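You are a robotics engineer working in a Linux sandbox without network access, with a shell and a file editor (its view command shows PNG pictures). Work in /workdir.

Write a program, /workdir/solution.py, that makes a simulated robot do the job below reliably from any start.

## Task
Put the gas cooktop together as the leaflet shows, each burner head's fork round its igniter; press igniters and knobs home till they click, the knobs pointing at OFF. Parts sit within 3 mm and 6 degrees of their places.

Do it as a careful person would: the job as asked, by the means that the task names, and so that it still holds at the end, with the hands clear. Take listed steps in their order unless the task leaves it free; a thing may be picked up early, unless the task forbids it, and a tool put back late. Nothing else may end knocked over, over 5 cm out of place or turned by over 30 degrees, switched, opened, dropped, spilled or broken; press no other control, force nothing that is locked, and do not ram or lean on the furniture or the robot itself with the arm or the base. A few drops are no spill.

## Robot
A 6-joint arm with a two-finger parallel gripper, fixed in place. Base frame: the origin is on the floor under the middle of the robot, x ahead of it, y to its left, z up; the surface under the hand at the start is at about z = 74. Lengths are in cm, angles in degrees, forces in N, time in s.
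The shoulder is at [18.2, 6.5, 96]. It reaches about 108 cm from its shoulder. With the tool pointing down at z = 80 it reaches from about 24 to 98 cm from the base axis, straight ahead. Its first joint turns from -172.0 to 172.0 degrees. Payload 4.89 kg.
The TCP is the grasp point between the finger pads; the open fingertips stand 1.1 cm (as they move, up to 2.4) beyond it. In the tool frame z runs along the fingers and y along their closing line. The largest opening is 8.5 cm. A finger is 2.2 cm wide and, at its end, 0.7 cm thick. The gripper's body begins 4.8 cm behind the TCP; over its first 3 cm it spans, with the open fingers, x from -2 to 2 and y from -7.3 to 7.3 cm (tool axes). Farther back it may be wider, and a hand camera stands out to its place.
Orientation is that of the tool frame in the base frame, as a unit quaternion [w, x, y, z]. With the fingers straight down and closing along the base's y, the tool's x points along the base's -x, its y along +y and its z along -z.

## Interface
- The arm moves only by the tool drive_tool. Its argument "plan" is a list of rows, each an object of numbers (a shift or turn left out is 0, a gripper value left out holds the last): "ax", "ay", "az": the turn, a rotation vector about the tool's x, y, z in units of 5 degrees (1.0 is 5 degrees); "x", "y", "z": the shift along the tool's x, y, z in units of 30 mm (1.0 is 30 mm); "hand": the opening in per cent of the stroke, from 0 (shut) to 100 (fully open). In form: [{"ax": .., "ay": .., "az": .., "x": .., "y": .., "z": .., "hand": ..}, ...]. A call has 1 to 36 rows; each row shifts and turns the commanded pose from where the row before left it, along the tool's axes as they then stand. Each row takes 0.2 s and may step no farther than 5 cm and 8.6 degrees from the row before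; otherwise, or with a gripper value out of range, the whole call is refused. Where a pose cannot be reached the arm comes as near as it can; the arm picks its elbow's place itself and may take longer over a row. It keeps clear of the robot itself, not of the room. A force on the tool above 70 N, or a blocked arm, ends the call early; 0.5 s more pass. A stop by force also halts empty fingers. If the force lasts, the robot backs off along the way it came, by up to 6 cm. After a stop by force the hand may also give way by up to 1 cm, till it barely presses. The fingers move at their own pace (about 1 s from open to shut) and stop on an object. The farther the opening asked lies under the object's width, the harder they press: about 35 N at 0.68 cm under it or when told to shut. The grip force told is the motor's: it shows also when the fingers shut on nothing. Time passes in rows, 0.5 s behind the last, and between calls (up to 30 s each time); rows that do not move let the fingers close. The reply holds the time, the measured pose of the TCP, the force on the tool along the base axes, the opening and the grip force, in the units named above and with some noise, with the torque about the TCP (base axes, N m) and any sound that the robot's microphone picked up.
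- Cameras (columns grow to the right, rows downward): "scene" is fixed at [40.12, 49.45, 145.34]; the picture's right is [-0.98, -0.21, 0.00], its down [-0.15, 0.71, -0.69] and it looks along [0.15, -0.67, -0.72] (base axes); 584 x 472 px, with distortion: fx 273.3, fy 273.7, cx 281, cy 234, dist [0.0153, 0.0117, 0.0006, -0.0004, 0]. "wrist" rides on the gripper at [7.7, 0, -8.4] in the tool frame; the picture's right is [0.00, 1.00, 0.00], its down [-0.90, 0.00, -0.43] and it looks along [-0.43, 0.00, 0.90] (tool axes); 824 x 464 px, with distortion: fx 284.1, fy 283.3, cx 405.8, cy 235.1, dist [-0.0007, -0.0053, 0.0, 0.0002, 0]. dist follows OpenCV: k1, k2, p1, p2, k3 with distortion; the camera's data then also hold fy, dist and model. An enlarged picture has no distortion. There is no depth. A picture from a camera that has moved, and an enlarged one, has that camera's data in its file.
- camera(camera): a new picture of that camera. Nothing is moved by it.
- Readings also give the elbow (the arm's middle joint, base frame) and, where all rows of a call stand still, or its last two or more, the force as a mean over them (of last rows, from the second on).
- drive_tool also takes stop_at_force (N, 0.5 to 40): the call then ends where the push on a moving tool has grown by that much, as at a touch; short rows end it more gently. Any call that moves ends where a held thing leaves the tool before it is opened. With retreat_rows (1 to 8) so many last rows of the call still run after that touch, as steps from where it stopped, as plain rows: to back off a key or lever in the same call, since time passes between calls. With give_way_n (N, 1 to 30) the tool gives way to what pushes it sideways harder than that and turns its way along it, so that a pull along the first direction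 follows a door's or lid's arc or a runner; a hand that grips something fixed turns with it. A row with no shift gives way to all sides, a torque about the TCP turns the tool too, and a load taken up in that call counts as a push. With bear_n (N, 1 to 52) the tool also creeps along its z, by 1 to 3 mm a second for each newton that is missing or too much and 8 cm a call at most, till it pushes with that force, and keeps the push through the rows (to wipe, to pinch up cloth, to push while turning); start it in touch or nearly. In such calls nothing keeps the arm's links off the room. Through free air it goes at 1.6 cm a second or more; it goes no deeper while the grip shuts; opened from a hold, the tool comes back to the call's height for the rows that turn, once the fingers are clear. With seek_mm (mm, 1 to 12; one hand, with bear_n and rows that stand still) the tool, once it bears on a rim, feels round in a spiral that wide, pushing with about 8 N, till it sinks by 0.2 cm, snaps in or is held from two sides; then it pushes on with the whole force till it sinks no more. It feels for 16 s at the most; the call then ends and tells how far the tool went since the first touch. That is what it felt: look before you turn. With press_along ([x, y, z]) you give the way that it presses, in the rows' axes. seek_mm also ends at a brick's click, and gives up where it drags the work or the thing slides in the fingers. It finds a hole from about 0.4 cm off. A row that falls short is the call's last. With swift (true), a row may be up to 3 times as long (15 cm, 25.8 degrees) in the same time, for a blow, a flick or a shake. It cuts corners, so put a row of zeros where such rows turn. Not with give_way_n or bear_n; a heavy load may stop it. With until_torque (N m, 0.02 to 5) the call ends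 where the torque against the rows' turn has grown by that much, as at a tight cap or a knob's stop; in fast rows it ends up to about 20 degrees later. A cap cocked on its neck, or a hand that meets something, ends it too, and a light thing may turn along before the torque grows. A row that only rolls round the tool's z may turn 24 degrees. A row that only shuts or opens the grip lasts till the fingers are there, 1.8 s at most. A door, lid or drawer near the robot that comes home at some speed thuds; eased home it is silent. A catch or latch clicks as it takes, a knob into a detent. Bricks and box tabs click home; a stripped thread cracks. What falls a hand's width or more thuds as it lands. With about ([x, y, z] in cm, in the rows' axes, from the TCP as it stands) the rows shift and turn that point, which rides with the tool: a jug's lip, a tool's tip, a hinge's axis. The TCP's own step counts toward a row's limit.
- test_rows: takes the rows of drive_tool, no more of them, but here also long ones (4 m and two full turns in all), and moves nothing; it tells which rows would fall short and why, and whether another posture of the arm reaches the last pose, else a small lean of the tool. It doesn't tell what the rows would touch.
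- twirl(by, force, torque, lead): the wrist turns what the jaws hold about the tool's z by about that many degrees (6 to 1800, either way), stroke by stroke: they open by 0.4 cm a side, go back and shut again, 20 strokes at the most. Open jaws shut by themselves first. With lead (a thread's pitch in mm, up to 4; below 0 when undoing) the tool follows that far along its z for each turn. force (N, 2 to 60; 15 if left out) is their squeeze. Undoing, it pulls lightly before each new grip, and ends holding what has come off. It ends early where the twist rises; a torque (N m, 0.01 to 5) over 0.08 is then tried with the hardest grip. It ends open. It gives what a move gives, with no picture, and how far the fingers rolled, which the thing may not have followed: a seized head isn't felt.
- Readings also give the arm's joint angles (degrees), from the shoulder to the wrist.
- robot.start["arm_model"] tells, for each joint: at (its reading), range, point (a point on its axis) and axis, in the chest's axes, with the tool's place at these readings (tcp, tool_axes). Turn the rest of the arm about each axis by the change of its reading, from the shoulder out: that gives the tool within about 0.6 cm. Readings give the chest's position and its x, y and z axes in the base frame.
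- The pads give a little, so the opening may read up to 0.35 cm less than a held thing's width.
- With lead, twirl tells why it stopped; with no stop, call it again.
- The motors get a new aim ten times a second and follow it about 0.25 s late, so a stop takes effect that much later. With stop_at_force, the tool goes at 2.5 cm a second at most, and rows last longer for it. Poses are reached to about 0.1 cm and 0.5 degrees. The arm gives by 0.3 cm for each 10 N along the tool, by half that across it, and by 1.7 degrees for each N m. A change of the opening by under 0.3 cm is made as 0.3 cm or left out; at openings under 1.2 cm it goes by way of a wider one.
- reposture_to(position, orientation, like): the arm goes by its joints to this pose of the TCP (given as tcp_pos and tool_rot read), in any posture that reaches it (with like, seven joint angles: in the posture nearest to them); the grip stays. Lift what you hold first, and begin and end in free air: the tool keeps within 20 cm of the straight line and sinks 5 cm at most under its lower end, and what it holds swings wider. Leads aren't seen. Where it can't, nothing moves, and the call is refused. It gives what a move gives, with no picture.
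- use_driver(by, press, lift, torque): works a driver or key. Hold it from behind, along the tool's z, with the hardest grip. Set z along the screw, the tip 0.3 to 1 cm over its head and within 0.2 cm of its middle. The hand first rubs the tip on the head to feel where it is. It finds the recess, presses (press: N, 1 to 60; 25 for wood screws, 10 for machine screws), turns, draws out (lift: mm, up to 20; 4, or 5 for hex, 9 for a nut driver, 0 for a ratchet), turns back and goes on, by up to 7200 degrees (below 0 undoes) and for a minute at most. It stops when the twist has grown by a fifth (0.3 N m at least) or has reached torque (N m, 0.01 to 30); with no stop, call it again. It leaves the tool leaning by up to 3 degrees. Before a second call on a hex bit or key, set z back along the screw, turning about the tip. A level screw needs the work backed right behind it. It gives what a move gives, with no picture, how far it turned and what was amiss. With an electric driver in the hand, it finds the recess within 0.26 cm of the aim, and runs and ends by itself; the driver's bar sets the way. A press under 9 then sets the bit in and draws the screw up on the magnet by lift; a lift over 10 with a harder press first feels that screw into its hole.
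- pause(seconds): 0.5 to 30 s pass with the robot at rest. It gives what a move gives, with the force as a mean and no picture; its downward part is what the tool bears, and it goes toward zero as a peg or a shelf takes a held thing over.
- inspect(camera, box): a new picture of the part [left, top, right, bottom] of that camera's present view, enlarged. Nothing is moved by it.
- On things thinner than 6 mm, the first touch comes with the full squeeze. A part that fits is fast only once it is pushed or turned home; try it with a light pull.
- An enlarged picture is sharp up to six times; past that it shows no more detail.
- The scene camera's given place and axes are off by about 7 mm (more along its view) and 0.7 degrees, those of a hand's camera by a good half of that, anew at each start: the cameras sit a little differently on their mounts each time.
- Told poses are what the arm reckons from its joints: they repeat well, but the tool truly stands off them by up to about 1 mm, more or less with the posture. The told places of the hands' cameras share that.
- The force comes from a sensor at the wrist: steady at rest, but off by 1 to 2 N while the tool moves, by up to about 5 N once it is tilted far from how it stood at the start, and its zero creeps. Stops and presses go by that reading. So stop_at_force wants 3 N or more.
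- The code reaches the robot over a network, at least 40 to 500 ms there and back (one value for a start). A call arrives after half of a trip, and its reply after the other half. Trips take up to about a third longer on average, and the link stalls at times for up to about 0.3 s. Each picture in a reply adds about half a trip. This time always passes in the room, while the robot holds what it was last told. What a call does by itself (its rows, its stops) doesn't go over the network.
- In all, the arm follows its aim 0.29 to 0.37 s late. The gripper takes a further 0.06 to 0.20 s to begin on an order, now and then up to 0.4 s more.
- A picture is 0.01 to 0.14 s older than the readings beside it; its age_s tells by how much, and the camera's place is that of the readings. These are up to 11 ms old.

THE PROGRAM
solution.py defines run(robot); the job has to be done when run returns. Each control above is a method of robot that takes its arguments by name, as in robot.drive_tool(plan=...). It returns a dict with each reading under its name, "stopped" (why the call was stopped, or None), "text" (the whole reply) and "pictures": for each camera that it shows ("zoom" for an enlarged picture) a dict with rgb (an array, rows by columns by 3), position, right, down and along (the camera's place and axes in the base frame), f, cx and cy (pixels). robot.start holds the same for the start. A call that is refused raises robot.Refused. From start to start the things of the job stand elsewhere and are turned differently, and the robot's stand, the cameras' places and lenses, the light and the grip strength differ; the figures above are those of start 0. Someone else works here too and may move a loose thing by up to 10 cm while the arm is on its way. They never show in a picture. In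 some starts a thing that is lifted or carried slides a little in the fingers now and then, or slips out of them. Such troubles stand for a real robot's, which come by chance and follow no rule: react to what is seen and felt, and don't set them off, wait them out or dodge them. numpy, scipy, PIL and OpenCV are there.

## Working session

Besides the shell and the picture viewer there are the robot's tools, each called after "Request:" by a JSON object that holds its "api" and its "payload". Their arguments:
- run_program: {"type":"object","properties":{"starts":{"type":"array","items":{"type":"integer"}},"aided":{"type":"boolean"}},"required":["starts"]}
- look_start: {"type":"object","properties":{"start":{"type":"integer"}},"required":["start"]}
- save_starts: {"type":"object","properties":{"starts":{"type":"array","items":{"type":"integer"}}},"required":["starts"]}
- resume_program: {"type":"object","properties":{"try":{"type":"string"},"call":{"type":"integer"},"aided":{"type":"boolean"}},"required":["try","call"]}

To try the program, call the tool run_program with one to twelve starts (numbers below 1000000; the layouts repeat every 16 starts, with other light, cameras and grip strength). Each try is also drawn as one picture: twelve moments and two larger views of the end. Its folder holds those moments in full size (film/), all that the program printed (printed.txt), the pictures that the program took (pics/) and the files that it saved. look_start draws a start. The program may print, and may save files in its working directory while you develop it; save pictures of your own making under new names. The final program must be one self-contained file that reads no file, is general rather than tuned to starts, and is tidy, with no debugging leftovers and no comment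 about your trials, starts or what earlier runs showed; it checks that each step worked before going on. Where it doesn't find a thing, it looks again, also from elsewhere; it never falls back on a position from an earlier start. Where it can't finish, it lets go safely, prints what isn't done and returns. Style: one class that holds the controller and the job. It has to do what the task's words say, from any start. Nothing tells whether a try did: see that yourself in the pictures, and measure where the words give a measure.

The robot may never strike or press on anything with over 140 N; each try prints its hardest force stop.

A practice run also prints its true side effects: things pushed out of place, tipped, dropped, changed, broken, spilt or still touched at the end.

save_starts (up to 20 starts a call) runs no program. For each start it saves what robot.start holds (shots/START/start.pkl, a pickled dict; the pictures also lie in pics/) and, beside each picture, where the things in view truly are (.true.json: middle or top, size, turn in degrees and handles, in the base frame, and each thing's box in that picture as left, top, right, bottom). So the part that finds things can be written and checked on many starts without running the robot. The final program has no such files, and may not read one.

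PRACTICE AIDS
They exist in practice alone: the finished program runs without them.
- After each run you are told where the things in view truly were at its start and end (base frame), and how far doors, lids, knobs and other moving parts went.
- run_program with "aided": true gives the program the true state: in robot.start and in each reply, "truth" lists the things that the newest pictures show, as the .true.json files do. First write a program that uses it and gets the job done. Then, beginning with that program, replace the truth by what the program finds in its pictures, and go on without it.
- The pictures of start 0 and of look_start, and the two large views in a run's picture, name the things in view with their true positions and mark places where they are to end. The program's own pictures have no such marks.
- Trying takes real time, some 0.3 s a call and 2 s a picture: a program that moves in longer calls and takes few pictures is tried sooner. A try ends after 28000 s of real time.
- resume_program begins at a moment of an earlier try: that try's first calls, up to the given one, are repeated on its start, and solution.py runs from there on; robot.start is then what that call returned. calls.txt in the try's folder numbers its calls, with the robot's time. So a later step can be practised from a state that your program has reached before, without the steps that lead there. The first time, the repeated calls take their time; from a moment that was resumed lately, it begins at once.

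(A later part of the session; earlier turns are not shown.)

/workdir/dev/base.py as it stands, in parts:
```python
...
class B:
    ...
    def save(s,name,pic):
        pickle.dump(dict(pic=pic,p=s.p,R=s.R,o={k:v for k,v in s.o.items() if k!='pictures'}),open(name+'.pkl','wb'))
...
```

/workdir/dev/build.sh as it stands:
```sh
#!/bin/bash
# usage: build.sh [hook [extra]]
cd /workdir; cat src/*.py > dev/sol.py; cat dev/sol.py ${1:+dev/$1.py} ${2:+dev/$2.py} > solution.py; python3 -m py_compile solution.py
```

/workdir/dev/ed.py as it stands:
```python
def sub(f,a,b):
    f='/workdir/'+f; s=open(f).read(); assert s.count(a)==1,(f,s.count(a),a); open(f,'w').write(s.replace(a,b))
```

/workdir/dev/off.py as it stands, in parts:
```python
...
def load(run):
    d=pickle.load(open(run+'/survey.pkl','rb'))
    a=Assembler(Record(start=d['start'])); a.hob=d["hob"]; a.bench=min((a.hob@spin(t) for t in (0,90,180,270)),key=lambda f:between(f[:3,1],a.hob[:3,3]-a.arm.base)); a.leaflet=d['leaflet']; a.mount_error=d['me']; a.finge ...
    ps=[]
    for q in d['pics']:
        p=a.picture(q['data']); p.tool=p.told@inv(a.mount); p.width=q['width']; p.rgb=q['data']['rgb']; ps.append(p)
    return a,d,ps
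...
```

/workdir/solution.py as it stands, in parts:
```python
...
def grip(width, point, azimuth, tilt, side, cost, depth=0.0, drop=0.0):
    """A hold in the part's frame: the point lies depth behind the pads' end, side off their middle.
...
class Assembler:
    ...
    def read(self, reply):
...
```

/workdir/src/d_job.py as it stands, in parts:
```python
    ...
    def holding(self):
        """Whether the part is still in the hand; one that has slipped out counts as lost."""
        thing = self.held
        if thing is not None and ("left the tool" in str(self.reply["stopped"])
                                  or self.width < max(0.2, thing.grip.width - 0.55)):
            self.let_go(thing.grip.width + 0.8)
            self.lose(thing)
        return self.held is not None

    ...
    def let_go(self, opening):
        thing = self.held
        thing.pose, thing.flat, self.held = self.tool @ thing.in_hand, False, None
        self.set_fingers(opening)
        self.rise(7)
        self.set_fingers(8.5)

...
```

```bash
cd /workdir; cat > dev/far.py <<'Q'
import json,glob,os,sys,numpy as np
from PIL import Image, ImageDraw
tiles=[]
for d in sorted(glob.glob('/workdir/runs/%s_*'%sys.argv[1])):
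    P=[]
    for j in sorted(glob.glob(d+'/pics/*.json')):
        if 'scene' in j: continue
        c=json.load(open(j)); p=np.array(c['position']); a=np.array(c['along'])
        t=(76-p[2])/a[2]; P.append((int(os.path.basename(j).split('_')[0]),t,p+t*a,j[:-5]+'.png'))
    first=next(i for i,x in enumerate(P) if x[0]>20 and x[1]<23)
    last=max(i for i,x in enumerate(P) if x[1]<23)
    far=[x for x in P[first:last] if x[1]>28.5]
    print(os.path.basename(d),len(P),'first near',P[first][0],'|',' '.join('%d(%d,%d;%d)'%(x[0],*x[2][:2],x[1]) for x in far))
    tiles+=[(os.path.basename(d)[9:]+' #%d'%x[0],x[3]) for x in far]
W=160; n=8
im=Image.new('RGB',(W*n,W*((len(tiles)+n-1)//n or 1)))
for k,(t,f) in enumerate(tiles):
    a=Image.open(f).convert('RGB'); a.thumbnail((W,W)); im.paste(a,(k%n*W,k//n*W)); ImageDraw.Draw(im).text((k%n*W+2,k//n*W+2),t,fill=(255,0,0))
im.save('/tmp/far.png'); print(len(tiles))
Q
python3 dev/far.py 041; echo; python3 dev/far.py 040
```

```text
041_start208 107 first near 54 | 158(73,-29;32) 173(87,-20;40) 174(87,-20;40) 244(62,-50;40) 245(62,-50;40)
041_start225 102 first near 55 | 141(78,-33;32) 175(66,-58;40) 176(66,-58;40) 234(124,-20;31) 242(87,-43;30) 243(87,-43;30) 250(96,-51;43)
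041_start242 101 first near 55 | 120(90,-29;31) 160(77,-36;32) 237(116,-28;30) 245(86,-47;30) 246(86,-47;30) 253(94,-55;43)
041_start259 106 first near 56 | 118(71,-7;36) 140(91,-23;32) 348(37,-46;35) 350(37,-47;40) 351(37,-47;40)
041_start276 109 first near 52 | 135(83,-47;31) 178(94,-35;31) 247(82,-74;35) 249(84,-76;44) 250(84,-76;44) 268(97,-35;33) 282(63,-77;42) 283(63,-77;42) 304(132,10;42) 311(107,-42;41) 312(107,-42;41) 319(121,-54;60)
041_start293 119 first near 55 | 89(50,-53;40) 90(50,-53;40) 92(50,-53;40) 93(50,-53;40) 95(56,-44;35) 98(47,-52;35) 100(54,-50;35) 103(45,-53;36) 108(49,-48;35) 110(39,-56;35) 112(46,-54;35) 115(37,-56;36) 180(80,-19;40) 250(77,-48;40) 251(77,-48;40) 288(90,-31;35) 320(83,-12;40) 321(83,-12;40)
041_start310 112 first near 55 | 134(88,20;36) 136(91,7;36) 138(92,14;36) 141(89,6;36) 166(90,-8;32) 192(75,-16;31) 286(85,-27;34) 376(54,-13;35) 378(55,-13;40) 379(55,-13;40)
041_start327 108 first near 56 | 124(90,-14;31) 139(64,-9;36) 142(60,0;36) 157(63,-8;35) 159(60,0;36) 201(77,-22;32) 292(86,-34;35)
041_start344 104 first near 54 | 121(93,-11;30) 163(80,-19;31) 240(119,-14;31) 248(89,-29;31) 249(89,-29;31) 256(98,-38;43) 346(47,-32;35) 348(49,-23;37)
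041_start361 103 first near 56 | 121(91,-22;31) 161(77,-30;31) 238(141,-15;43)
041_start378 99 first near 55 | 105(81,-3;31) 106(80,-4;30) 120(85,11;47) 131(76,-19;30) 132(76,-19;30) 148(91,-6;51) 225(126,4;31) 233(83,-30;29) 234(83,-30;29) 242(91,-38;42)
041_start395 106 first near 55 | 88(31,-66;35) 90(31,-67;40) 91(31,-67;40) 135(93,-25;35) 150(61,-31;35) 153(61,-22;35) 269(94,-40;35)
98

040_start101 100 first near 56 | 144(81,-19;41) 239(90,-31;35)
040_start108 102 first near 54 | 139(101,-13;34) 165(84,-23;31) 259(94,-20;28)
040_start110 103 first near 54 | 140(96,-14;31) 246(118,16;31) 253(99,-24;30) 254(99,-24;30) 262(109,-31;43)
040_start114 106 first near 56 | 119(88,-30;29) 159(77,-36;32) 178(82,-46;31) 237(116,-28;30) 245(86,-47;31) 246(86,-47;31) 253(94,-55;43) 266(58,-81;35) 268(59,-82;42) 269(59,-82;42) 288(71,-56;31)
040_start116 104 first near 52 | 136(83,-47;30) 158(94,-7;36) 183(94,-35;31) 258(92,-36;29) 278(133,10;42) 286(109,-43;43) 287(109,-43;43) 294(124,-55;63)
040_start119 111 first near 57 | 122(91,-14;32) 138(64,-9;36) 140(60,0;36) 155(64,-8;36) 158(60,0;36) 202(77,-23;31) 253(98,-11;42) 254(98,-11;42) 308(87,-34;35)
040_start121 104 first near 53 | 116(91,-21;32) 159(77,-30;31) 236(141,-15;43)
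040_start127 102 first near 54 | 120(93,-17;31) 160(80,-25;32) 254(96,-29;35)
44
```

```bash
cd /workdir; python3 - <<'Q'
import sys; sys.path.insert(0,'dev')
from ed import sub
sub('src/d_job.py','''                                  or self.width < max(0.2, thing.grip.width - 0.55)):
            self.let_go(thing.grip.width + 0.8)
''','''                                  or self.width < max(0.2, thing.grip.width - 0.55)):
            print(f"The {thing.name} has slipped out of the fingers and is being looked for.")
            self.let_go(thing.grip.width + 0.8)
''')
Q
dev/build.sh; diff dev/final_candidate_1.py solution.py; md5sum solution.py | tee dev/final.md5; cp solution.py dev/final_candidate_2.py
```

```text
1622a1623
>             print(f"The {thing.name} has slipped out of the fingers and is being looked for.")
b2ca54c4d5846631fb980c36a943aff0  solution.py
```

Request:
{"api": "run_program", "payload": {"starts": [412,429,446,463,1024,1041,1058,1075,1092,1109,1126,1143]}}

```text
start 412: the program ran to its end; ended at 546 s after 333 calls; force stops 0; side effects: none; picture: runs/042_start412/film.png
truly, at the start (base frame, cm): two-burner cooktop body middle [77.1, -21.8, 77.6], turned -135.0 degrees; large drip ring middle [97.2, 18.5, 74.6], turned -111.0 degrees; large burner head middle [87.0, -39.7, 75.0], turned 23.0 degrees; large flame cap middle [72.8, 1.0, 74.7], turned 135.0 degrees; pan support middle [102.8, -4.2, 76.7], turned 47.0 degrees; chrome bezel middle [90.3, 1.0, 74.4], turned -122.0 degrees; small drip ring middle [36.3, -49.0, 74.6], turned -10.0 degrees; small burner head middle [64.6, -53.0, 75.0], turned 48.0 degrees; small flame cap middle [44.3, -34.8, 74.7], turned -41.0 degrees; pan support middle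 [52.0, -58.1, 76.7], turned 45.0 degrees; chrome bezel middle [52.5, -31.5, 74.4], turned -55.0 degrees; gas knob middle [83.2, 12.5, 75.5], turned -89.0 degrees; white igniter middle [65.9, -0.6, 74.6], turned 61.0 degrees; gas knob middle [54.1, -19.4, 75.5], turned -140.0 degrees; white igniter middle [63.8, -5.9, 74.6], turned -112.0 degrees; poaching cup middle [37.0, -81.7, 76.3], turned -75.0 degrees
truly, at the end (base frame, cm): two-burner cooktop body middle [77.1, -21.8, 77.6], turned -135.0 degrees; large drip ring middle [85.5, -18.7, 79.6], turned -126.0 degrees; large burner head middle [85.5, -19.3, 81.0], turned -90.0 degrees; large flame cap middle [85.5, -18.6, 82.1], turned 105.0 degrees; pan support middle [85.5, -18.5, 81.7], turned 45.0 degrees; chrome bezel middle [77.0, -10.1, 79.4], turned -122.0 degrees; small drip ring middle [73.8, -30.2, 79.6], turned 20.0 degrees; small burner head middle [73.9, -30.9, 81.0], turned -90.0 degrees; small flame cap middle [73.9, -30.2, 82.1], turned -26.0 degrees; pan support middle [73.9, -30.3, 81.7], turned 45.0 degrees; chrome bezel middle [65.4, -21.7, 79.4], turned -80.0 degrees; gas knob middle [77.0, -10.1, 81.4], turned -136.0 degrees; white igniter middle [85.5, -22.3, 81.4], turned -104.0 degrees; gas knob middle [65.4, -21.7, 81.4], turned -135.0 degrees; white igniter middle [73.9, -33.4, 81.4], turned -41.0 degrees; igniter holder middle [64.8, -9.5, 74.8], turned -135.0 degrees

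start 429: the program ran to its end; ended at 602 s after 363 calls; force stops 0; side effects: none; picture: runs/042_start429/film.png
truly, at the start (base frame, cm): two-burner cooktop body middle [66.5, -26.2, 77.6], turned -135.0 degrees; large drip ring middle [84.0, 9.8, 74.6], turned 52.0 degrees; large burner head middle [94.0, -14.7, 75.0], turned -151.0 degrees; large flame cap middle [85.6, -10.6, 74.7], turned -43.0 degrees; pan support middle [111.1, -5.1, 76.7], turned -16.0 degrees; chrome bezel middle [73.0, 1.5, 74.4], turned 9.0 degrees; small drip ring middle [26.7, -46.6, 74.6], turned 112.0 degrees; small burner head middle [65.4, -65.3, 75.0], turned -165.0 degrees; small flame cap middle [41.2, -36.9, 74.7], turned 41.0 degrees; pan support middle [41.8, -60.0, 76.7], turned -134.0 degrees; chrome bezel middle [69.7, -48.5, 74.4], turned -65.0 degrees; gas knob middle [79.4, -3.0, 75.5], turned 149.0 degrees; white igniter middle [43.4, -21.1, 74.6], turned -74.0 degrees; gas knob middle [54.0, -53.4, 75.5], turned -21.0 degrees; white igniter middle [42.8, -28.0, 74.6], turned 16.0 degrees
truly, at the end (base frame, cm): two-burner cooktop body middle [66.5, -26.2, 77.6], turned -135.0 degrees; large drip ring middle [74.9, -23.1, 79.6], turned 21.0 degrees; large burner head middle [74.9, -23.7, 81.0], turned -90.0 degrees; large flame cap middle [75.0, -23.0, 82.1], turned -103.0 degrees; pan support middle [74.9, -23.0, 81.7], turned -45.0 degrees; chrome bezel middle [66.4, -14.6, 79.4], turned -36.0 degrees; small drip ring middle [63.3, -34.6, 79.6], turned 156.0 degrees; small burner head middle [63.4, -35.3, 81.0], turned -90.0 degrees; small flame cap middle [63.3, -34.6, 82.1], turned 56.0 degrees; pan support middle [63.4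, -34.7, 81.7], turned -135.0 degrees; chrome bezel middle [54.8, -26.2, 79.4], turned -64.0 degrees; gas knob middle [66.4, -14.5, 81.4], turned -136.0 degrees; white igniter middle [63.3, -37.9, 81.4], turned -178.0 degrees; gas knob middle [54.8, -26.1, 81.4], turned -135.0 degrees; white igniter middle [74.9, -26.7, 81.4], turned -131.0 degrees; igniter holder middle [54.2, -13.1, 74.8], turned -135.0 degrees
The pan support has slipped out of the fingers and is being looked for.

start 446: the program ran to its end; ended at 549 s after 340 calls; force stops 0; side effects: none; picture: runs/042_start446/film.png
truly, at the start (base frame, cm): two-burner cooktop body middle [76.5, -23.7, 77.6], turned -127.0 degrees; large drip ring middle [95.7, 14.0, 74.6], turned 116.0 degrees; large burner head middle [102.9, -12.6, 75.0], turned 175.0 degrees; large flame cap middle [91.5, -3.4, 74.7], turned -128.0 degrees; pan support middle [110.0, 2.3, 76.7], turned 43.0 degrees; chrome bezel middle [85.5, 1.2, 74.4], turned 129.0 degrees; small drip ring middle [46.9, -39.3, 74.6], turned 62.0 degrees; small burner head middle [68.4, -50.6, 75.0], turned -66.0 degrees; small flame cap middle [62.3, -43.3, 74.7], turned 111.0 degrees; pan support middle [64.9, -69.2, 76.7], turned 81.0 degrees; chrome bezel middle [52.9, -18.6, 74.4], turned -42.0 degrees; gas knob middle [81.6, 9.1, 75.5], turned 165.0 degrees; white igniter middle [71.2, -2.8, 74.6], turned 83.0 degrees; gas knob middle [43.2, -25.8, 75.5], turned 146.0 degrees; white igniter middle [64.9, -2.4, 74.6], turned 9.0 degrees; igniter holder middle [64.8, -9.5, 74.8], turned -135.0 degrees
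truly, at the end (base frame, cm): two-burner cooktop body middle [76.5, -23.7, 77.6], turned -127.0 degrees; large drip ring middle [84.4, -19.3, 79.6], turned 93.0 degrees; large burner head middle [84.4, -20.0, 81.0], turned -82.0 degrees; large flame cap middle [84.4, -19.3, 82.1], turned -165.0 degrees; pan support middle [84.4, -19.4, 81.7], turned -37.0 degrees; chrome bezel middle [74.7, -12.1, 79.4], turned 123.0 degrees; small drip ring middle [74.7, -32.5, 79.6], turned 81.0 degrees; small burner head middle [74.6, -33.2, 81.0], turned -82.0 degrees; small flame cap middle [74.6, -32.5, 82.1], turned 165.0 degrees; pan support middle [74.6, -32.5, 81.7], turned 144.0 degrees; chrome bezel middle [64.9, -25.4, 79.4], turned -50.0 degrees; gas knob middle [74.7, -12.2, 81.4], turned -127.0 degrees; white igniter middle [75.1, -35.7, 81.4], turned -171.0 degrees; gas knob middle [64.9, -25.4, 81.4], turned -127.0 degrees; white igniter middle [84.9, -23.0, 81.4], turned -102.0 degrees; igniter holder middle [64.8, -9.5, 74.8], turned -135.0 degrees

start 463: the program ran to its end; ended at 595 s after 365 calls; force stops 0; side effects: none; picture: runs/042_start463/film.png
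truly, at the start (base frame, cm): two-burner cooktop body middle [72.4, -24.5, 77.6], turned -134.0 degrees; large drip ring middle [87.2, 19.1, 74.6], turned 135.0 degrees; large burner head middle [94.1, -5.2, 75.0], turned -155.0 degrees; large flame cap middle [73.2, 4.3, 74.7], turned 179.0 degrees; pan support middle [108.3, 5.5, 76.7], turned 126.0 degrees; chrome bezel middle [64.4, -0.6, 74.4], turned 90.0 degrees; small drip ring middle [30.1, -45.1, 74.6], turned -146.0 degrees; small burner head middle [60.2, -49.6, 75.0], turned 72.0 degrees; small flame cap middle [57.2, -41.7, 74.7], turned 44.0 degrees; pan support middle [47.5, -65.8, 76.7], turned 163.0 degrees; chrome bezel middle [42.6, -39.4, 74.4], turned 112.0 degrees; gas knob middle [78.0, 10.6, 75.5], turned -59.0 degrees; white igniter middle [57.9, -4.8, 74.6], turned -148.0 degrees; gas knob middle [40.1, -29.8, 75.5], turned -25.0 degrees; white igniter middle [66.3, -8.5, 74.6], turned -92.0 degrees; igniter holder middle [57.8, -9.6, 74.8], turned -135.0 degrees
truly, at the end (base frame, cm): two-burner cooktop body middle [72.4, -24.5, 77.6], turned -134.0 degrees; large drip ring middle [80.9, -21.2, 79.6], turned 105.0 degrees; large burner head middle [80.8, -22.0, 81.0], turned -89.0 degrees; large flame cap middle [80.8, -21.2, 82.1], turned 147.0 degrees; pan support middle [80.8, -21.2, 81.7], turned 46.0 degrees; chrome bezel middle [72.3, -12.8, 79.4], turned 76.0 degrees; small drip ring middle [69.4, -33.0, 79.6], turned -101.0 degrees; small burner head middle [69.3, -33.7, 81.0], turned -89.0 degrees; small flame cap middle [69.3, -33.0, 82.1], turned 119.0 degrees; pan support middle [69.4, -33.0, 81.7], turned -134.0 degrees; chrome bezel middle [60.7, -24.6, 79.4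], turned 142.0 degrees; gas knob middle [72.3, -12.9, 81.4], turned -135.0 degrees; white igniter middle [69.4, -36.2, 81.4], turned -106.0 degrees; gas knob middle [60.8, -24.6, 81.4], turned -134.0 degrees; white igniter middle [80.9, -25.0, 81.4], turned -153.0 degrees; gas cooktop leaflet middle [87.8, -49.3, 87.3], turned -140.0 degrees
The large flame cap has slipped out of the fingers and is being looked for.

start 1024: the program ran to its end; ended at 544 s after 335 calls; force stops 0; side effects: none; picture: runs/042_start1024/film.png
truly, at the start (base frame, cm): two-burner cooktop body middle [65.8, -28.5, 77.6], turned -135.0 degrees; large drip ring middle [82.5, 16.3, 74.6], turned -15.0 degrees; large burner head middle [83.6, -6.7, 75.0], turned 146.0 degrees; large flame cap middle [68.0, 9.8, 74.7], turned -135.0 degrees; pan support middle [96.0, -0.4, 76.7], turned 44.0 degrees; chrome bezel middle [71.9, 0.1, 74.4], turned 148.0 degrees; small drip ring middle [21.6, -38.8, 74.6], turned 72.0 degrees; small burner head middle [58.1, -52.7, 75.0], turned 33.0 degrees; small flame cap middle [52.2, -47.5, 74.7], turned -17.0 degrees; pan support middle [36.6, -54.1, 76.7], turned 87.0 degrees; chrome bezel middle [39.4, -34.5, 74.4], turned 5.0 degrees; gas knob middle [65.6, -3.8, 75.5], turned 21.0 degrees; white igniter middle [56.9, -13.1, 74.6], turned -63.0 degrees; gas knob middle [46.9, -22.9, 75.5], turned -40.0 degrees; white igniter middle [53.7, -15.2, 74.6], turned 155.0 degrees
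truly, at the end (base frame, cm): two-burner cooktop body middle [65.8, -28.5, 77.6], turned -135.0 degrees; large drip ring middle [74.2, -25.2, 79.6], turned -45.0 degrees; large burner head middle [74.2, -26.0, 81.0], turned -90.0 degrees; large flame cap middle [74.2, -25.3, 82.1], turned -180.0 degrees; pan support middle [74.3, -25.3, 81.7], turned 45.0 degrees; chrome bezel middle [65.7, -16.9, 79.4], turned 133.0 degrees; small drip ring middle [62.6, -37.0, 79.6], turned 117.0 degrees; small burner head middle [62.7, -37.6, 81.0], turned -90.0 degrees; small flame cap middle [62.7, -37.0, 82.1], turned 58.0 degrees; pan support middle [62.7, -37.0, 81.7], turned 135.0 degrees; chrome bezel middle [54.2, -28.5, 79.4], turned -9.0 degrees; gas knob middle [65.7, -16.8, 81.4], turned -135.0 degrees; white igniter middle [74.2, -29.0, 81.4], turned -92.0 degrees; gas knob middle [54.2, -28.5, 81.4], turned -134.0 degrees; white igniter middle [62.7, -40.2, 81.4], turned -166.0 degrees; gas cooktop leaflet middle [91.5, -45.0, 87.3], turned -117.0 degrees

start 1041: the program ran to its end; ended at 624 s after 371 calls; force stops 0; side effects: none; picture: runs/042_start1041/film.png
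truly, at the start (base frame, cm): two-burner cooktop body middle [71.1, -33.1, 77.6], turned -132.0 degrees; large drip ring middle [90.1, 11.0, 74.6], turned 66.0 degrees; large burner head middle [97.0, -24.5, 75.0], turned 19.0 degrees; large flame cap middle [86.1, -11.4, 74.7], turned -160.0 degrees; pan support middle [110.7, -10.3, 76.7], turned -112.0 degrees; chrome bezel middle [67.7, -2.5, 74.4], turned 143.0 degrees; small drip ring middle [32.0, -49.4, 74.6], turned -115.0 degrees; small burner head middle [57.1, -55.0, 75.0], turned 24.0 degrees; small flame cap middle [47.3, -44.9, 74.7], turned -108.0 degrees; pan support middle [43.3, -67.0, 76.7], turned -78.0 degrees; chrome bezel middle [64.3, -66.1, 74.4], turned -32.0 degrees; gas knob middle [75.2, -4.9, 75.5], turned -109.0 degrees; white igniter middle [64.7, -8.9, 74.6], turned -92.0 degrees; gas knob middle [44.9, -28.9, 75.5], turned 139.0 degrees; white igniter middle [56.1, -24.0, 74.6], turned -2.0 degrees; igniter holder middle [57.8, -16.6, 74.8], turned -135.0 degrees
truly, at the end (base frame, cm): two-burner cooktop body middle [71.1, -33.1, 77.6], turned -132.0 degrees; large drip ring middle [79.4, -29.4, 79.6], turned 39.0 degrees; large burner head middle [79.4, -30.2, 81.0], turned -87.0 degrees; large flame cap middle [79.4, -29.4, 82.1], turned 173.0 degrees; pan support middle [79.5, -29.5, 81.7], turned -132.0 degrees; chrome bezel middle [70.5, -21.4, 79.4], turned 139.0 degrees; small drip ring middle [68.4, -41.6, 79.6], turned -83.0 degrees; small burner head middle [68.3, -42.3, 81.0], turned -88.0 degrees; small flame cap middle [68.3, -41.6, 82.1], turned -74.0 degrees; pan support middle [68.3, -41.6, 81.7], turned -42.0 degrees; chrome bezel middle [59.4, -33.5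, 79.4], turned -14.0 degrees; gas knob middle [70.5, -21.4, 81.4], turned -132.0 degrees; white igniter middle [68.5, -44.9, 81.4], turned -131.0 degrees; gas knob middle [59.5, -33.5, 81.4], turned -133.0 degrees; white igniter middle [79.6, -33.3, 81.4], turned -101.0 degrees; gas cooktop leaflet middle [97.4, -47.4, 87.3], turned -132.0 degrees
truly, parts that move: red mailer right inner wall turns from 90 (shut) to 0 (open) degrees: 0 at the start, 0 to 0 on the way, 0 at the end; red mailer right wall top turns from 90 (shut) to 0 (open) degrees: 0 at the start, 0 to 0 on the way, 0 at the end
The large burner head has slipped out of the fingers and is being looked for.

start 1058: the program ran to its end; ended at 547 s after 331 calls; force stops 0; side effects: none; picture: runs/042_start1058/film.png
truly, at the start (base frame, cm): two-burner cooktop body middle [70.0, -35.9, 77.6], turned -135.0 degrees; large drip ring middle [85.9, -1.3, 74.6], turned -33.0 degrees; large burner head middle [102.5, -27.4, 75.0], turned -7.0 degrees; large flame cap middle [91.4, -22.6, 74.7], turned 142.0 degrees; pan support middle [109.5, -13.8, 76.7], turned 133.0 degrees; chrome bezel middle [81.6, -15.8, 74.4], turned -131.0 degrees; small drip ring middle [31.5, -56.6, 74.6], turned 118.0 degrees; small burner head middle [61.6, -61.3, 75.0], turned 117.0 degrees; small flame cap middle [52.1, -51.0, 74.7], turned -49.0 degrees; pan support middle [54.1, -74.4, 76.7], turned -148.0 degrees; chrome bezel middle [44.3, -36.3, 74.4], turned 175.0 degrees; gas knob middle [72.4, -7.6, 75.5], turned -68.0 degrees; gas knob middle [42.8, -49.8, 75.5], turned 36.0 degrees
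truly, at the end (base frame, cm): two-burner cooktop body middle [70.0, -35.9, 77.6], turned -135.0 degrees; large drip ring middle [78.4, -32.8, 79.6], turned -64.0 degrees; large burner head middle [78.4, -33.5, 81.0], turned -90.0 degrees; large flame cap middle [78.4, -32.8, 82.1], turned 82.0 degrees; pan support middle [78.4, -32.8, 81.7], turned 135.0 degrees; chrome bezel middle [69.9, -24.3, 79.4], turned 168.0 degrees; small drip ring middle [66.9, -44.3, 79.6], turned 148.0 degrees; small burner head middle [66.8, -45.1, 81.0], turned -90.0 degrees; small flame cap middle [66.8, -44.3, 82.1], turned 12.0 degrees; pan support middle [66.8, -44.3, 81.7], turned -135.0 degrees; chrome bezel middle [58.4, -35.9, 79.4], turned -170.0 degrees; gas knob middle [69.9, -24.3, 81.4], turned -136.0 degrees; white igniter middle [66.8, -47.6, 81.4], turned -110.0 degrees; gas knob middle [58.3, -35.9, 81.4], turned -136.0 degrees; white igniter middle [78.4, -36.5, 81.4], turned -148.0 degrees; igniter holder middle [57.8, -23.7, 74.8], turned -135.0 degrees
truly, parts that move: red mailer right inner wall turns from 90 (shut) to 0 (open) degrees: 0 at the start, 0 to 0 on the way, 0 at the end

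start 1075: the program ran to its end; ended at 555 s after 333 calls; force stops 0; side effects: none; picture: runs/042_start1075/film.png
truly, at the start (base frame, cm): two-burner cooktop body middle [69.9, -31.4, 77.6], turned -134.0 degrees; large drip ring middle [96.6, 14.5, 74.6], turned -166.0 degrees; large burner head middle [88.8, -15.3, 75.0], turned -148.0 degrees; large flame cap middle [81.0, 7.1, 74.7], turned 144.0 degrees; pan support middle [101.8, -7.8, 76.7], turned -50.0 degrees; chrome bezel middle [66.7, -6.7, 74.4], turned -157.0 degrees; small drip ring middle [23.1, -47.7, 74.6], turned -102.0 degrees; small burner head middle [47.0, -40.6, 75.0], turned 109.0 degrees; small flame cap middle [41.7, -51.7, 74.7], turned -76.0 degrees; pan support middle [52.2, -64.5, 76.7], turned 24.0 degrees; chrome bezel middle [41.7, -30.1, 74.4], turned -116.0 degrees; gas knob middle [82.4, -7.5, 75.5], turned -119.0 degrees; white igniter middle [60.2, -16.1, 74.6], turned 163.0 degrees; gas knob middle [32.4, -39.1, 75.5], turned 54.0 degrees; white igniter middle [52.6, -20.4, 74.6], turned -27.0 degrees; igniter holder middle [54.2, -13.1, 74.8], turned -135.0 degrees
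truly, at the end (base frame, cm): two-burner cooktop body middle [69.9, -31.4, 77.6], turned -134.0 degrees; large drip ring middle [78.1, -28.0, 79.6], turned 165.0 degrees; large burner head middle [78.3, -28.8, 81.0], turned -89.0 degrees; large flame cap middle [78.2, -28.0, 82.1], turned 100.0 degrees; pan support middle [78.2, -28.1, 81.7], turned -44.0 degrees; chrome bezel middle [69.5, -19.8, 79.4], turned -170.0 degrees; small drip ring middle [66.8, -39.9, 79.6], turned -56.0 degrees; small burner head middle [66.9, -40.6, 81.0], turned -89.0 degrees; small flame cap middle [66.9, -39.9, 82.1], turned -45.0 degrees; pan support middle [66.9, -39.9, 81.7], turned 46.0 degrees; chrome bezel middle [58.2, -31.6, 79.4], turned -99.0 degrees; gas knob middle [69.5, -19.8, 81.4], turned -134.0 degrees; white igniter middle [66.9, -43.1, 81.4], turned -149.0 degrees; gas knob middle [58.2, -31.6, 81.4], turned -134.0 degrees; white igniter middle [78.3, -31.8, 81.4], turned -102.0 degrees; gas cooktop leaflet middle [94.9, -45.4, 87.3], turned -140.0 degrees
truly, parts that move: red mailer right inner wall turns from 90 (shut) to 0 (open) degrees: 0 at the start, 0 to 0 on the way, 0 at the end

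start 1092: the program ran to its end; ended at 718 s after 386 calls; force stops 0; side effects: none; picture: runs/042_start1092/film.png
truly, at the start (base frame, cm): two-burner cooktop body middle [81.0, -38.4, 77.6], turned 52.0 degrees; large drip ring middle [100.4, 7.9, 74.6], turned -179.0 degrees; large burner head middle [100.1, -23.1, 75.0], turned 154.0 degrees; large flame cap middle [93.4, -16.5, 74.7], turned 122.0 degrees; pan support middle [112.4, -9.4, 76.7], turned -55.0 degrees; chrome bezel middle [88.1, -4.0, 74.4], turned 51.0 degrees; small drip ring middle [44.5, -47.4, 74.6], turned 146.0 degrees; small burner head middle [57.9, -52.3, 75.0], turned -36.0 degrees; small flame cap middle [76.3, -68.3, 74.7], turned 17.0 degrees; pan support middle [53.8, -75.9, 76.7], turned -38.0 degrees; chrome bezel middle [52.7, -35.1, 74.4], turned -104.0 degrees; gas knob middle [79.7, -6.6, 75.5], turned 73.0 degrees; white igniter middle [88.7, -12.9, 74.6], turned -132.0 degrees; gas knob middle [59.4, -29.1, 75.5], turned 104.0 degrees; white igniter middle [67.4, -27.3, 74.6], turned 96.0 degrees; igniter holder middle [68.4, -20.2, 74.8], turned -135.0 degrees
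truly, at the end (base frame, cm): two-burner cooktop body middle [81.0, -38.4, 77.6], turned 52.0 degrees; large drip ring middle [73.0, -42.5, 79.6], turned -173.0 degrees; large burner head middle [72.9, -41.9, 81.0], turned 97.0 degrees; large flame cap middle [73.0, -42.5, 82.1], turned 69.0 degrees; pan support middle [83.1, -29.6, 81.7], turned -128.0 degrees; chrome bezel middle [92.6, -37.0, 79.4], turned 43.0 degrees; small drip ring middle [83.2, -29.6, 79.6], turned -174.0 degrees; small burner head middle [83.1, -28.9, 81.0], turned 96.0 degrees; small flame cap middle [83.2, -29.6, 82.1], turned 39.0 degrees; pan support middle [73.0, -42.5, 81.7], turned -38.0 degrees; chrome bezel middle [82.4, -49.9, 79.4], turned -97.0 degrees; gas knob middle [92.6, -37.0, 81.4], turned 52.0 degrees; white igniter middle [82.7, -26.4, 81.4], turned 73.0 degrees; gas knob middle [82.5, -49.9, 81.4], turned 52.0 degrees; white igniter middle [72.6, -38.8, 81.4], turned 158.0 degrees; igniter holder middle [68.4, -20.2, 74.8], turned -135.0 degrees

start 1109: the program ran to its end; ended at 533 s after 318 calls; force stops 0; side effects: none; picture: runs/042_start1109/film.png
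truly, at the start (base frame, cm): two-burner cooktop body middle [66.5, -25.3, 77.6], turned -135.0 degrees; large drip ring middle [83.8, 5.7, 74.6], turned 130.0 degrees; large burner head middle [91.1, -16.2, 75.0], turned 148.0 degrees; large flame cap middle [63.8, -1.9, 74.7], turned -26.0 degrees; pan support middle [106.9, -8.4, 76.7], turned -2.0 degrees; chrome bezel middle [80.7, -8.5, 74.4], turned 76.0 degrees; small drip ring middle [30.5, -54.1, 74.6], turned -25.0 degrees; small burner head middle [48.4, -44.8, 75.0], turned -64.0 degrees; small flame cap middle [71.4, -45.8, 74.7], turned -79.0 degrees; pan support middle [48.5, -64.4, 76.7], turned -49.0 degrees; chrome bezel middle [39.0, -41.4, 74.4], turned 127.0 degrees; gas knob middle [74.9, -1.6, 75.5], turned 120.0 degrees; white igniter middle [54.6, -6.5, 74.6], turned -40.0 degrees; gas knob middle [36.1, -31.7, 75.5], turned -66.0 degrees; white igniter middle [50.3, -9.6, 74.6], turned -159.0 degrees; igniter holder middle [54.2, -13.1, 74.8], turned -135.0 degrees
truly, at the end (base frame, cm): two-burner cooktop body middle [66.5, -25.3, 77.6], turned -135.0 degrees; large drip ring middle [74.9, -22.1, 79.6], turned 99.0 degrees; large burner head middle [74.9, -22.9, 81.0], turned -90.0 degrees; large flame cap middle [74.9, -22.1, 82.1], turned -41.0 degrees; pan support middle [74.9, -22.0, 81.7], turned -45.0 degrees; chrome bezel middle [66.3, -13.7, 79.4], turned 16.0 degrees; small drip ring middle [63.2, -33.8, 79.6], turned 19.0 degrees; small burner head middle [63.2, -34.4, 81.0], turned -90.0 degrees; small flame cap middle [63.3, -33.7, 82.1], turned -79.0 degrees; pan support middle [63.2, -33.8, 81.7], turned -45.0 degrees; chrome bezel middle [54.8, -25.3, 79.4],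 turned 142.0 degrees; gas knob middle [66.4, -13.7, 81.4], turned -135.0 degrees; white igniter middle [74.9, -25.9, 81.4], turned -77.0 degrees; gas knob middle [54.8, -25.2, 81.4], turned -134.0 degrees; white igniter middle [63.3, -37.0, 81.4], turned -132.0 degrees; igniter holder middle [54.2, -13.1, 74.8], turned -135.0 degrees

start 1126: the program ran to its end; ended at 676 s after 335 calls; force stops 0; side effects: none; picture: runs/042_start1126/film.png
truly, at the start (base frame, cm): two-burner cooktop body middle [68.6, -15.0, 77.6], turned -137.0 degrees; large drip ring middle [89.2, 24.1, 74.6], turned -10.0 degrees; large burner head middle [93.7, 1.0, 75.0], turned 20.0 degrees; large flame cap middle [83.7, 4.4, 74.7], turned -125.0 degrees; pan support middle [107.9, 12.9, 76.7], turned -100.0 degrees; chrome bezel middle [75.6, 13.1, 74.4], turned 11.0 degrees; small drip ring middle [29.3, -33.5, 74.6], turned -150.0 degrees; small burner head middle [55.3, -37.0, 75.0], turned -70.0 degrees; small flame cap middle [44.5, -31.4, 74.7], turned 117.0 degrees; pan support middle [47.5, -56.8, 76.7], turned 108.0 degrees; chrome bezel middle [39.4, -21.2, 74.4], turned -159.0 degrees; gas knob middle [66.3, 10.0, 75.5], turned -127.0 degrees; white igniter middle [61.5, 4.2, 74.6], turned 42.0 degrees; gas knob middle [46.4, -11.2, 75.5], turned 174.0 degrees; white igniter middle [50.7, -2.5, 74.6], turned 21.0 degrees; igniter holder middle [57.8, -2.5, 74.8], turned -135.0 degrees
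truly, at the end (base frame, cm): two-burner cooktop body middle [68.6, -15.0, 77.6], turned -137.0 degrees; large drip ring middle [77.2, -12.1, 79.6], turned -41.0 degrees; large burner head middle [77.1, -12.9, 81.0], turned -92.0 degrees; large flame cap middle [77.2, -12.2, 82.1], turned 173.0 degrees; pan support middle [77.2, -12.1, 81.7], turned -137.0 degrees; chrome bezel middle [68.9, -3.4, 79.4], turned -22.0 degrees; small drip ring middle [65.1, -23.3, 79.6], turned -122.0 degrees; small burner head middle [65.1, -24.0, 81.0], turned -92.0 degrees; small flame cap middle [65.1, -23.3, 82.1], turned 130.0 degrees; pan support middle [65.1, -23.3, 81.7], turned 133.0 degrees; chrome bezel middle [57.0, -14.5, 79.4], turned -146.0 degrees; gas knob middle [69.0, -3.3, 81.4], turned -138.0 degrees; white igniter middle [77.0, -15.9, 81.4], turned -78.0 degrees; gas knob middle [57.0, -14.5, 81.4], turned -138.0 degrees; white igniter middle [65.0, -26.5, 81.4], turned -89.0 degrees; gas cooktop leaflet middle [90.1, -35.6, 87.3], turned -124.0 degrees
truly, parts that move: red mailer right inner wall turns from 90 (shut) to 0 (open) degrees: 0 at the start, 0 to 0 on the way, 0 at the end

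start 1143: the program ran to its end; ended at 655 s after 375 calls; force stops 0; side effects: none; picture: runs/042_start1143/film.png
truly, at the start (base frame, cm): two-burner cooktop body middle [70.0, -21.8, 77.6], turned -135.0 degrees; large drip ring middle [96.1, 17.9, 74.6], turned 8.0 degrees; large burner head middle [98.4, -14.0, 75.0], turned -165.0 degrees; large flame cap middle [92.2, -7.1, 74.7], turned 134.0 degrees; pan support middle [107.9, 0.7, 76.7], turned 145.0 degrees; chrome bezel middle [81.5, 0.4, 74.4], turned -102.0 degrees; small drip ring middle [33.6, -33.5, 74.6], turned -25.0 degrees; small burner head middle [57.7, -41.0, 75.0], turned 129.0 degrees; small flame cap middle [69.3, -60.7, 74.7], turned -20.0 degrees; pan support middle [46.3, -52.1, 76.7], turned -138.0 degrees; chrome bezel middle [51.4, -34.1, 74.4], turned 145.0 degrees; gas knob middle [74.3, 4.2, 75.5], turned -77.0 degrees; white igniter middle [54.7, -8.5, 74.6], turned 6.0 degrees; gas knob middle [45.5, -20.0, 75.5], turned 74.0 degrees; white igniter middle [51.2, -16.4, 74.6], turned -78.0 degrees
truly, at the end (base frame, cm): two-burner cooktop body middle [70.0, -21.8, 77.6], turned -135.0 degrees; large drip ring middle [78.4, -18.6, 79.6], turned -23.0 degrees; large burner head middle [78.5, -19.3, 81.0], turned -90.0 degrees; large flame cap middle [78.4, -18.6, 82.1], turned 104.0 degrees; pan support middle [78.5, -18.6, 81.7], turned 135.0 degrees; chrome bezel middle [70.0, -10.1, 79.4], turned -131.0 degrees; small drip ring middle [66.8, -30.2, 79.6], turned 6.0 degrees; small burner head middle [66.8, -30.9, 81.0], turned -90.0 degrees; small flame cap middle [66.9, -30.1, 82.1], turned 54.0 degrees; pan support middle [66.9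, -30.3, 81.7], turned -135.0 degrees; chrome bezel middle [58.3, -21.7, 79.4], turned -110.0 degrees; gas knob middle [69.9, -10.1, 81.4], turned -135.0 degrees; white igniter middle [66.8, -33.4, 81.4], turned 33.0 degrees; gas knob middle [58.3, -21.7, 81.4], turned -135.0 degrees; white igniter middle [78.4, -22.3, 81.4], turned -146.0 degrees; igniter holder middle [57.8, -9.5, 74.8], turned -135.0 degrees
The small flame cap has slipped out of the fingers and is being looked for.
```

```bash
cd /workdir; python3 - <<'Q'
import re
s=open('dev/meas.py').read()
D='''D={
412:[(77.1,-21.8,-135),[(85.5,-18.7),(85.5,-18.6),(85.5,-18.5),(77.0,-10.1),(77.0,-10.1),(85.5,-22.3)],[(73.8,-30.2),(73.9,-30.2),(73.9,-30.3),(65.4,-21.7),(65.4,-21.7),(73.9,-33.4)]],
429:[(66.5,-26.2,-135),[(74.9,-23.1),(75.0,-23.0),(74.9,-23.0),(66.4,-14.6),(66.4,-14.5),(74.9,-26.7)],[(63.3,-34.6),(63.3,-34.6),(63.4,-34.7),(54.8,-26.2),(54.8,-26.1),(63.3,-37.9)]],
446:[(76.5,-23.7,-127),[(84.4,-19.3),(84.4,-19.3),(84.4,-19.4),(74.7,-12.1),(74.7,-12.2),(84.9,-23.0)],[(74.7,-32.5),(74.6,-32.5),(74.6,-32.5),(64.9,-25.4),(64.9,-25.4),(75.1,-35.7)]],
463:[(72.4,-24.5,-134),[(80.9,-21.2),(80.8,-21.2),(80.8,-21.2),(72.3,-12.8),(72.3,-12.9),(80.9,-25.0)],[(69.4,-33.0),(69.3,-33.0),(69.4,-33.0),(60.7,-24.6),(60.8,-24.6),(69.4,-36.2)]],
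1024:[(65.8,-28.5,-135),[(74.2,-25.2),(74.2,-25.3),(74.3,-25.3),(65.7,-16.9),(65.7,-16.8),(74.2,-29.0)],[(62.6,-37.0),(62.7,-37.0),(62.7,-37.0),(54.2,-28.5),(54.2,-28.5),(62.7,-40.2)]],
1041:[(71.1,-33.1,-132),[(79.4,-29.4),(79.4,-29.4),(79.5,-29.5),(70.5,-21.4),(70.5,-21.4),(79.6,-33.3)],[(68.4,-41.6),(68.3,-41.6),(68.3,-41.6),(59.4,-33.5),(59.5,-33.5),(68.5,-44.9)]],
1058:[(70.0,-35.9,-135),[(78.4,-32.8),(78.4,-32.8),(78.4,-32.8),(69.9,-24.3),(69.9,-24.3),(78.4,-36.5)],[(66.9,-44.3),(66.8,-44.3),(66.8,-44.3),(58.4,-35.9),(58.3,-35.9),(66.8,-47.6)]],
1075:[(69.9,-31.4,-134),[(78.1,-28.0),(78.2,-28.0),(78.2,-28.1),(69.5,-19.8),(69.5,-19.8),(78.3,-31.8)],[(66.8,-39.9),(66.9,-39.9),(66.9,-39.9),(58.2,-31.6),(58.2,-31.6),(66.9,-43.1)]],
1092:[(81.0,-38.4,52),[(73.0,-42.5),(73.0,-42.5),(73.0,-42.5),(82.4,-49.9),(82.5,-49.9),(72.6,-38.8)],[(83.2,-29.6),(83.2,-29.6),(83.1,-29.6),(92.6,-37.0),(92.6,-37.0),(82.7,-26.4)]],
1109:[(66.5,-25.3,-135),[(74.9,-22.1),(74.9,-22.1),(74.9,-22.0),(66.3,-13.7),(66.4,-13.7),(74.9,-25.9)],[(63.2,-33.8),(63.3,-33.7),(63.2,-33.8),(54.8,-25.3),(54.8,-25.2),(63.3,-37.0)]],
1126:[(68.6,-15.0,-137),[(77.2,-12.1),(77.2,-12.2),(77.2,-12.1),(68.9,-3.4),(69.0,-3.3),(77.0,-15.9)],[(65.1,-23.3),(65.1,-23.3),(65.1,-23.3),(57.0,-14.5),(57.0,-14.5),(65.0,-26.5)]],
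1143:[(70.0,-21.8,-135),[(78.4,-18.6),(78.4,-18.6),(78.5,-18.6),(70.0,-10.1),(69.9,-10.1),(78.4,-22.3)],[(66.8,-30.2),(66.9,-30.1),(66.9,-30.3),(58.3,-21.7),(58.3,-21.7),(66.8,-33.4)]],
}
'''
exec(re.sub(r'D=\{.*?\n\}\n',D,s,flags=re.S))
Q
for d in runs/042_*; do echo "$d: $(cat $d/printed.txt)"; cmp -s $d/solution.py solution.py || echo DIFFERENT; done; md5sum solution.py; cat dev/final.md5
```

```text
412 yaw -134.9 worst 1.6 mm ring
429 yaw -134.9 worst 1.6 mm support
446 yaw -126.4 worst 1.5 mm support
463 yaw -134.4 worst 0.9 mm ring
1024 yaw -134.7 worst 1.2 mm support
1041 yaw -132.4 worst 1.3 mm support
1058 yaw -134.9 worst 1.2 mm ring
1075 yaw -133.7 worst 0.8 mm ring
1092 yaw 52.1 worst 1.4 mm bezel
1109 yaw -135.0 worst 1.3 mm support
1126 yaw -137.2 worst 1.2 mm bezel
1143 yaw -134.9 worst 1.8 mm support
runs/042_start1024: 
runs/042_start1041: The large burner head has slipped out of the fingers and is being looked for.
runs/042_start1058: 
runs/042_start1075: 
runs/042_start1092: 
runs/042_start1109: 
runs/042_start1126: 
runs/042_start1143: The small flame cap has slipped out of the fingers and is being looked for.
runs/042_start412: 
runs/042_start429: The pan support has slipped out of the fingers and is being looked for.
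runs/042_start446: 
runs/042_start463: The large flame cap has slipped out of the fingers and is being looked for.
b2ca54c4d5846631fb980c36a943aff0  solution.py
b2ca54c4d5846631fb980c36a943aff0  solution.py
```

View /workdir/runs/042_start429/film.png

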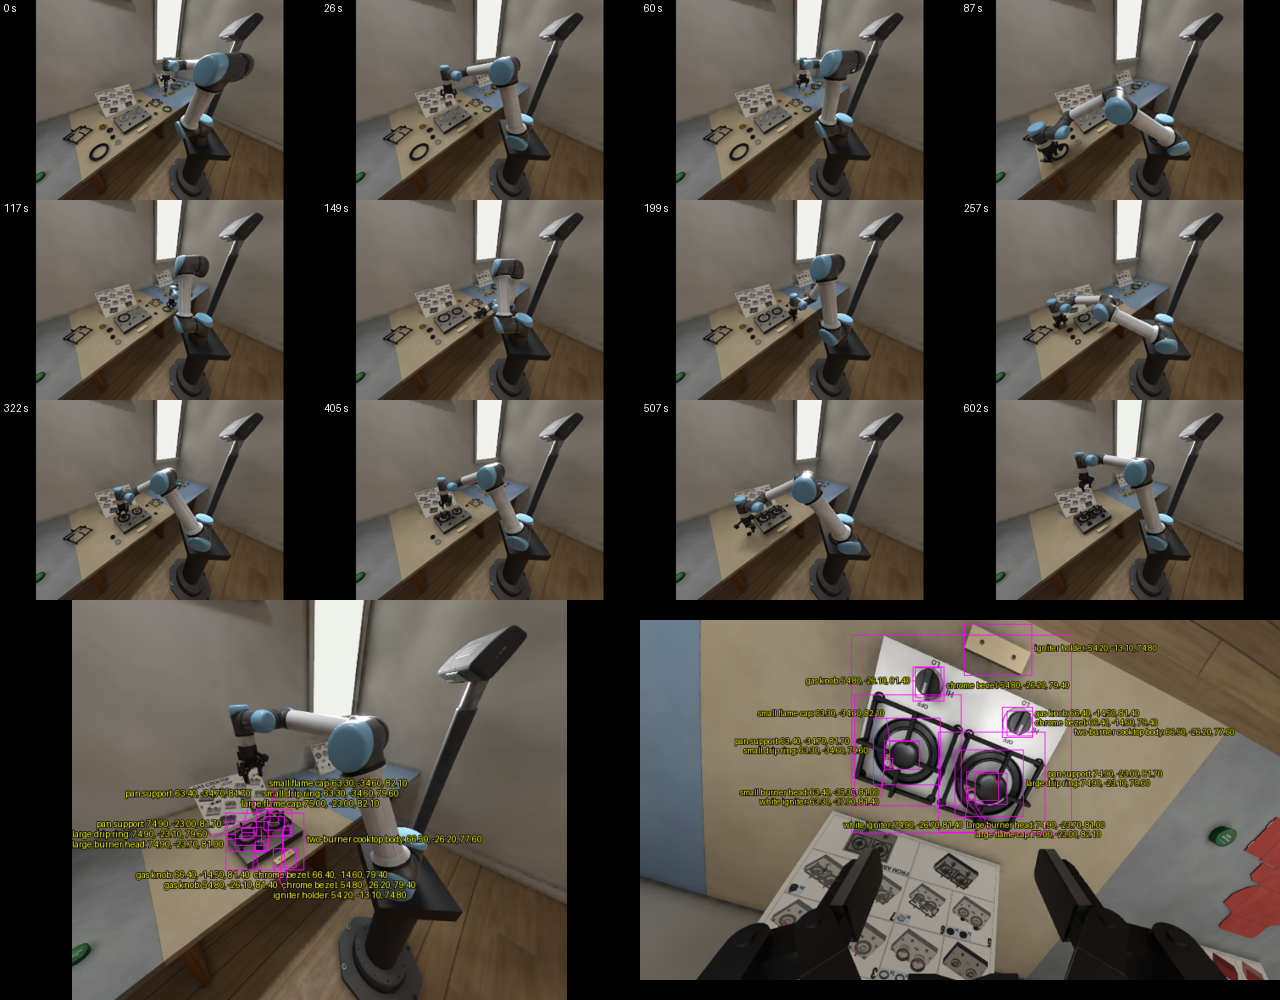

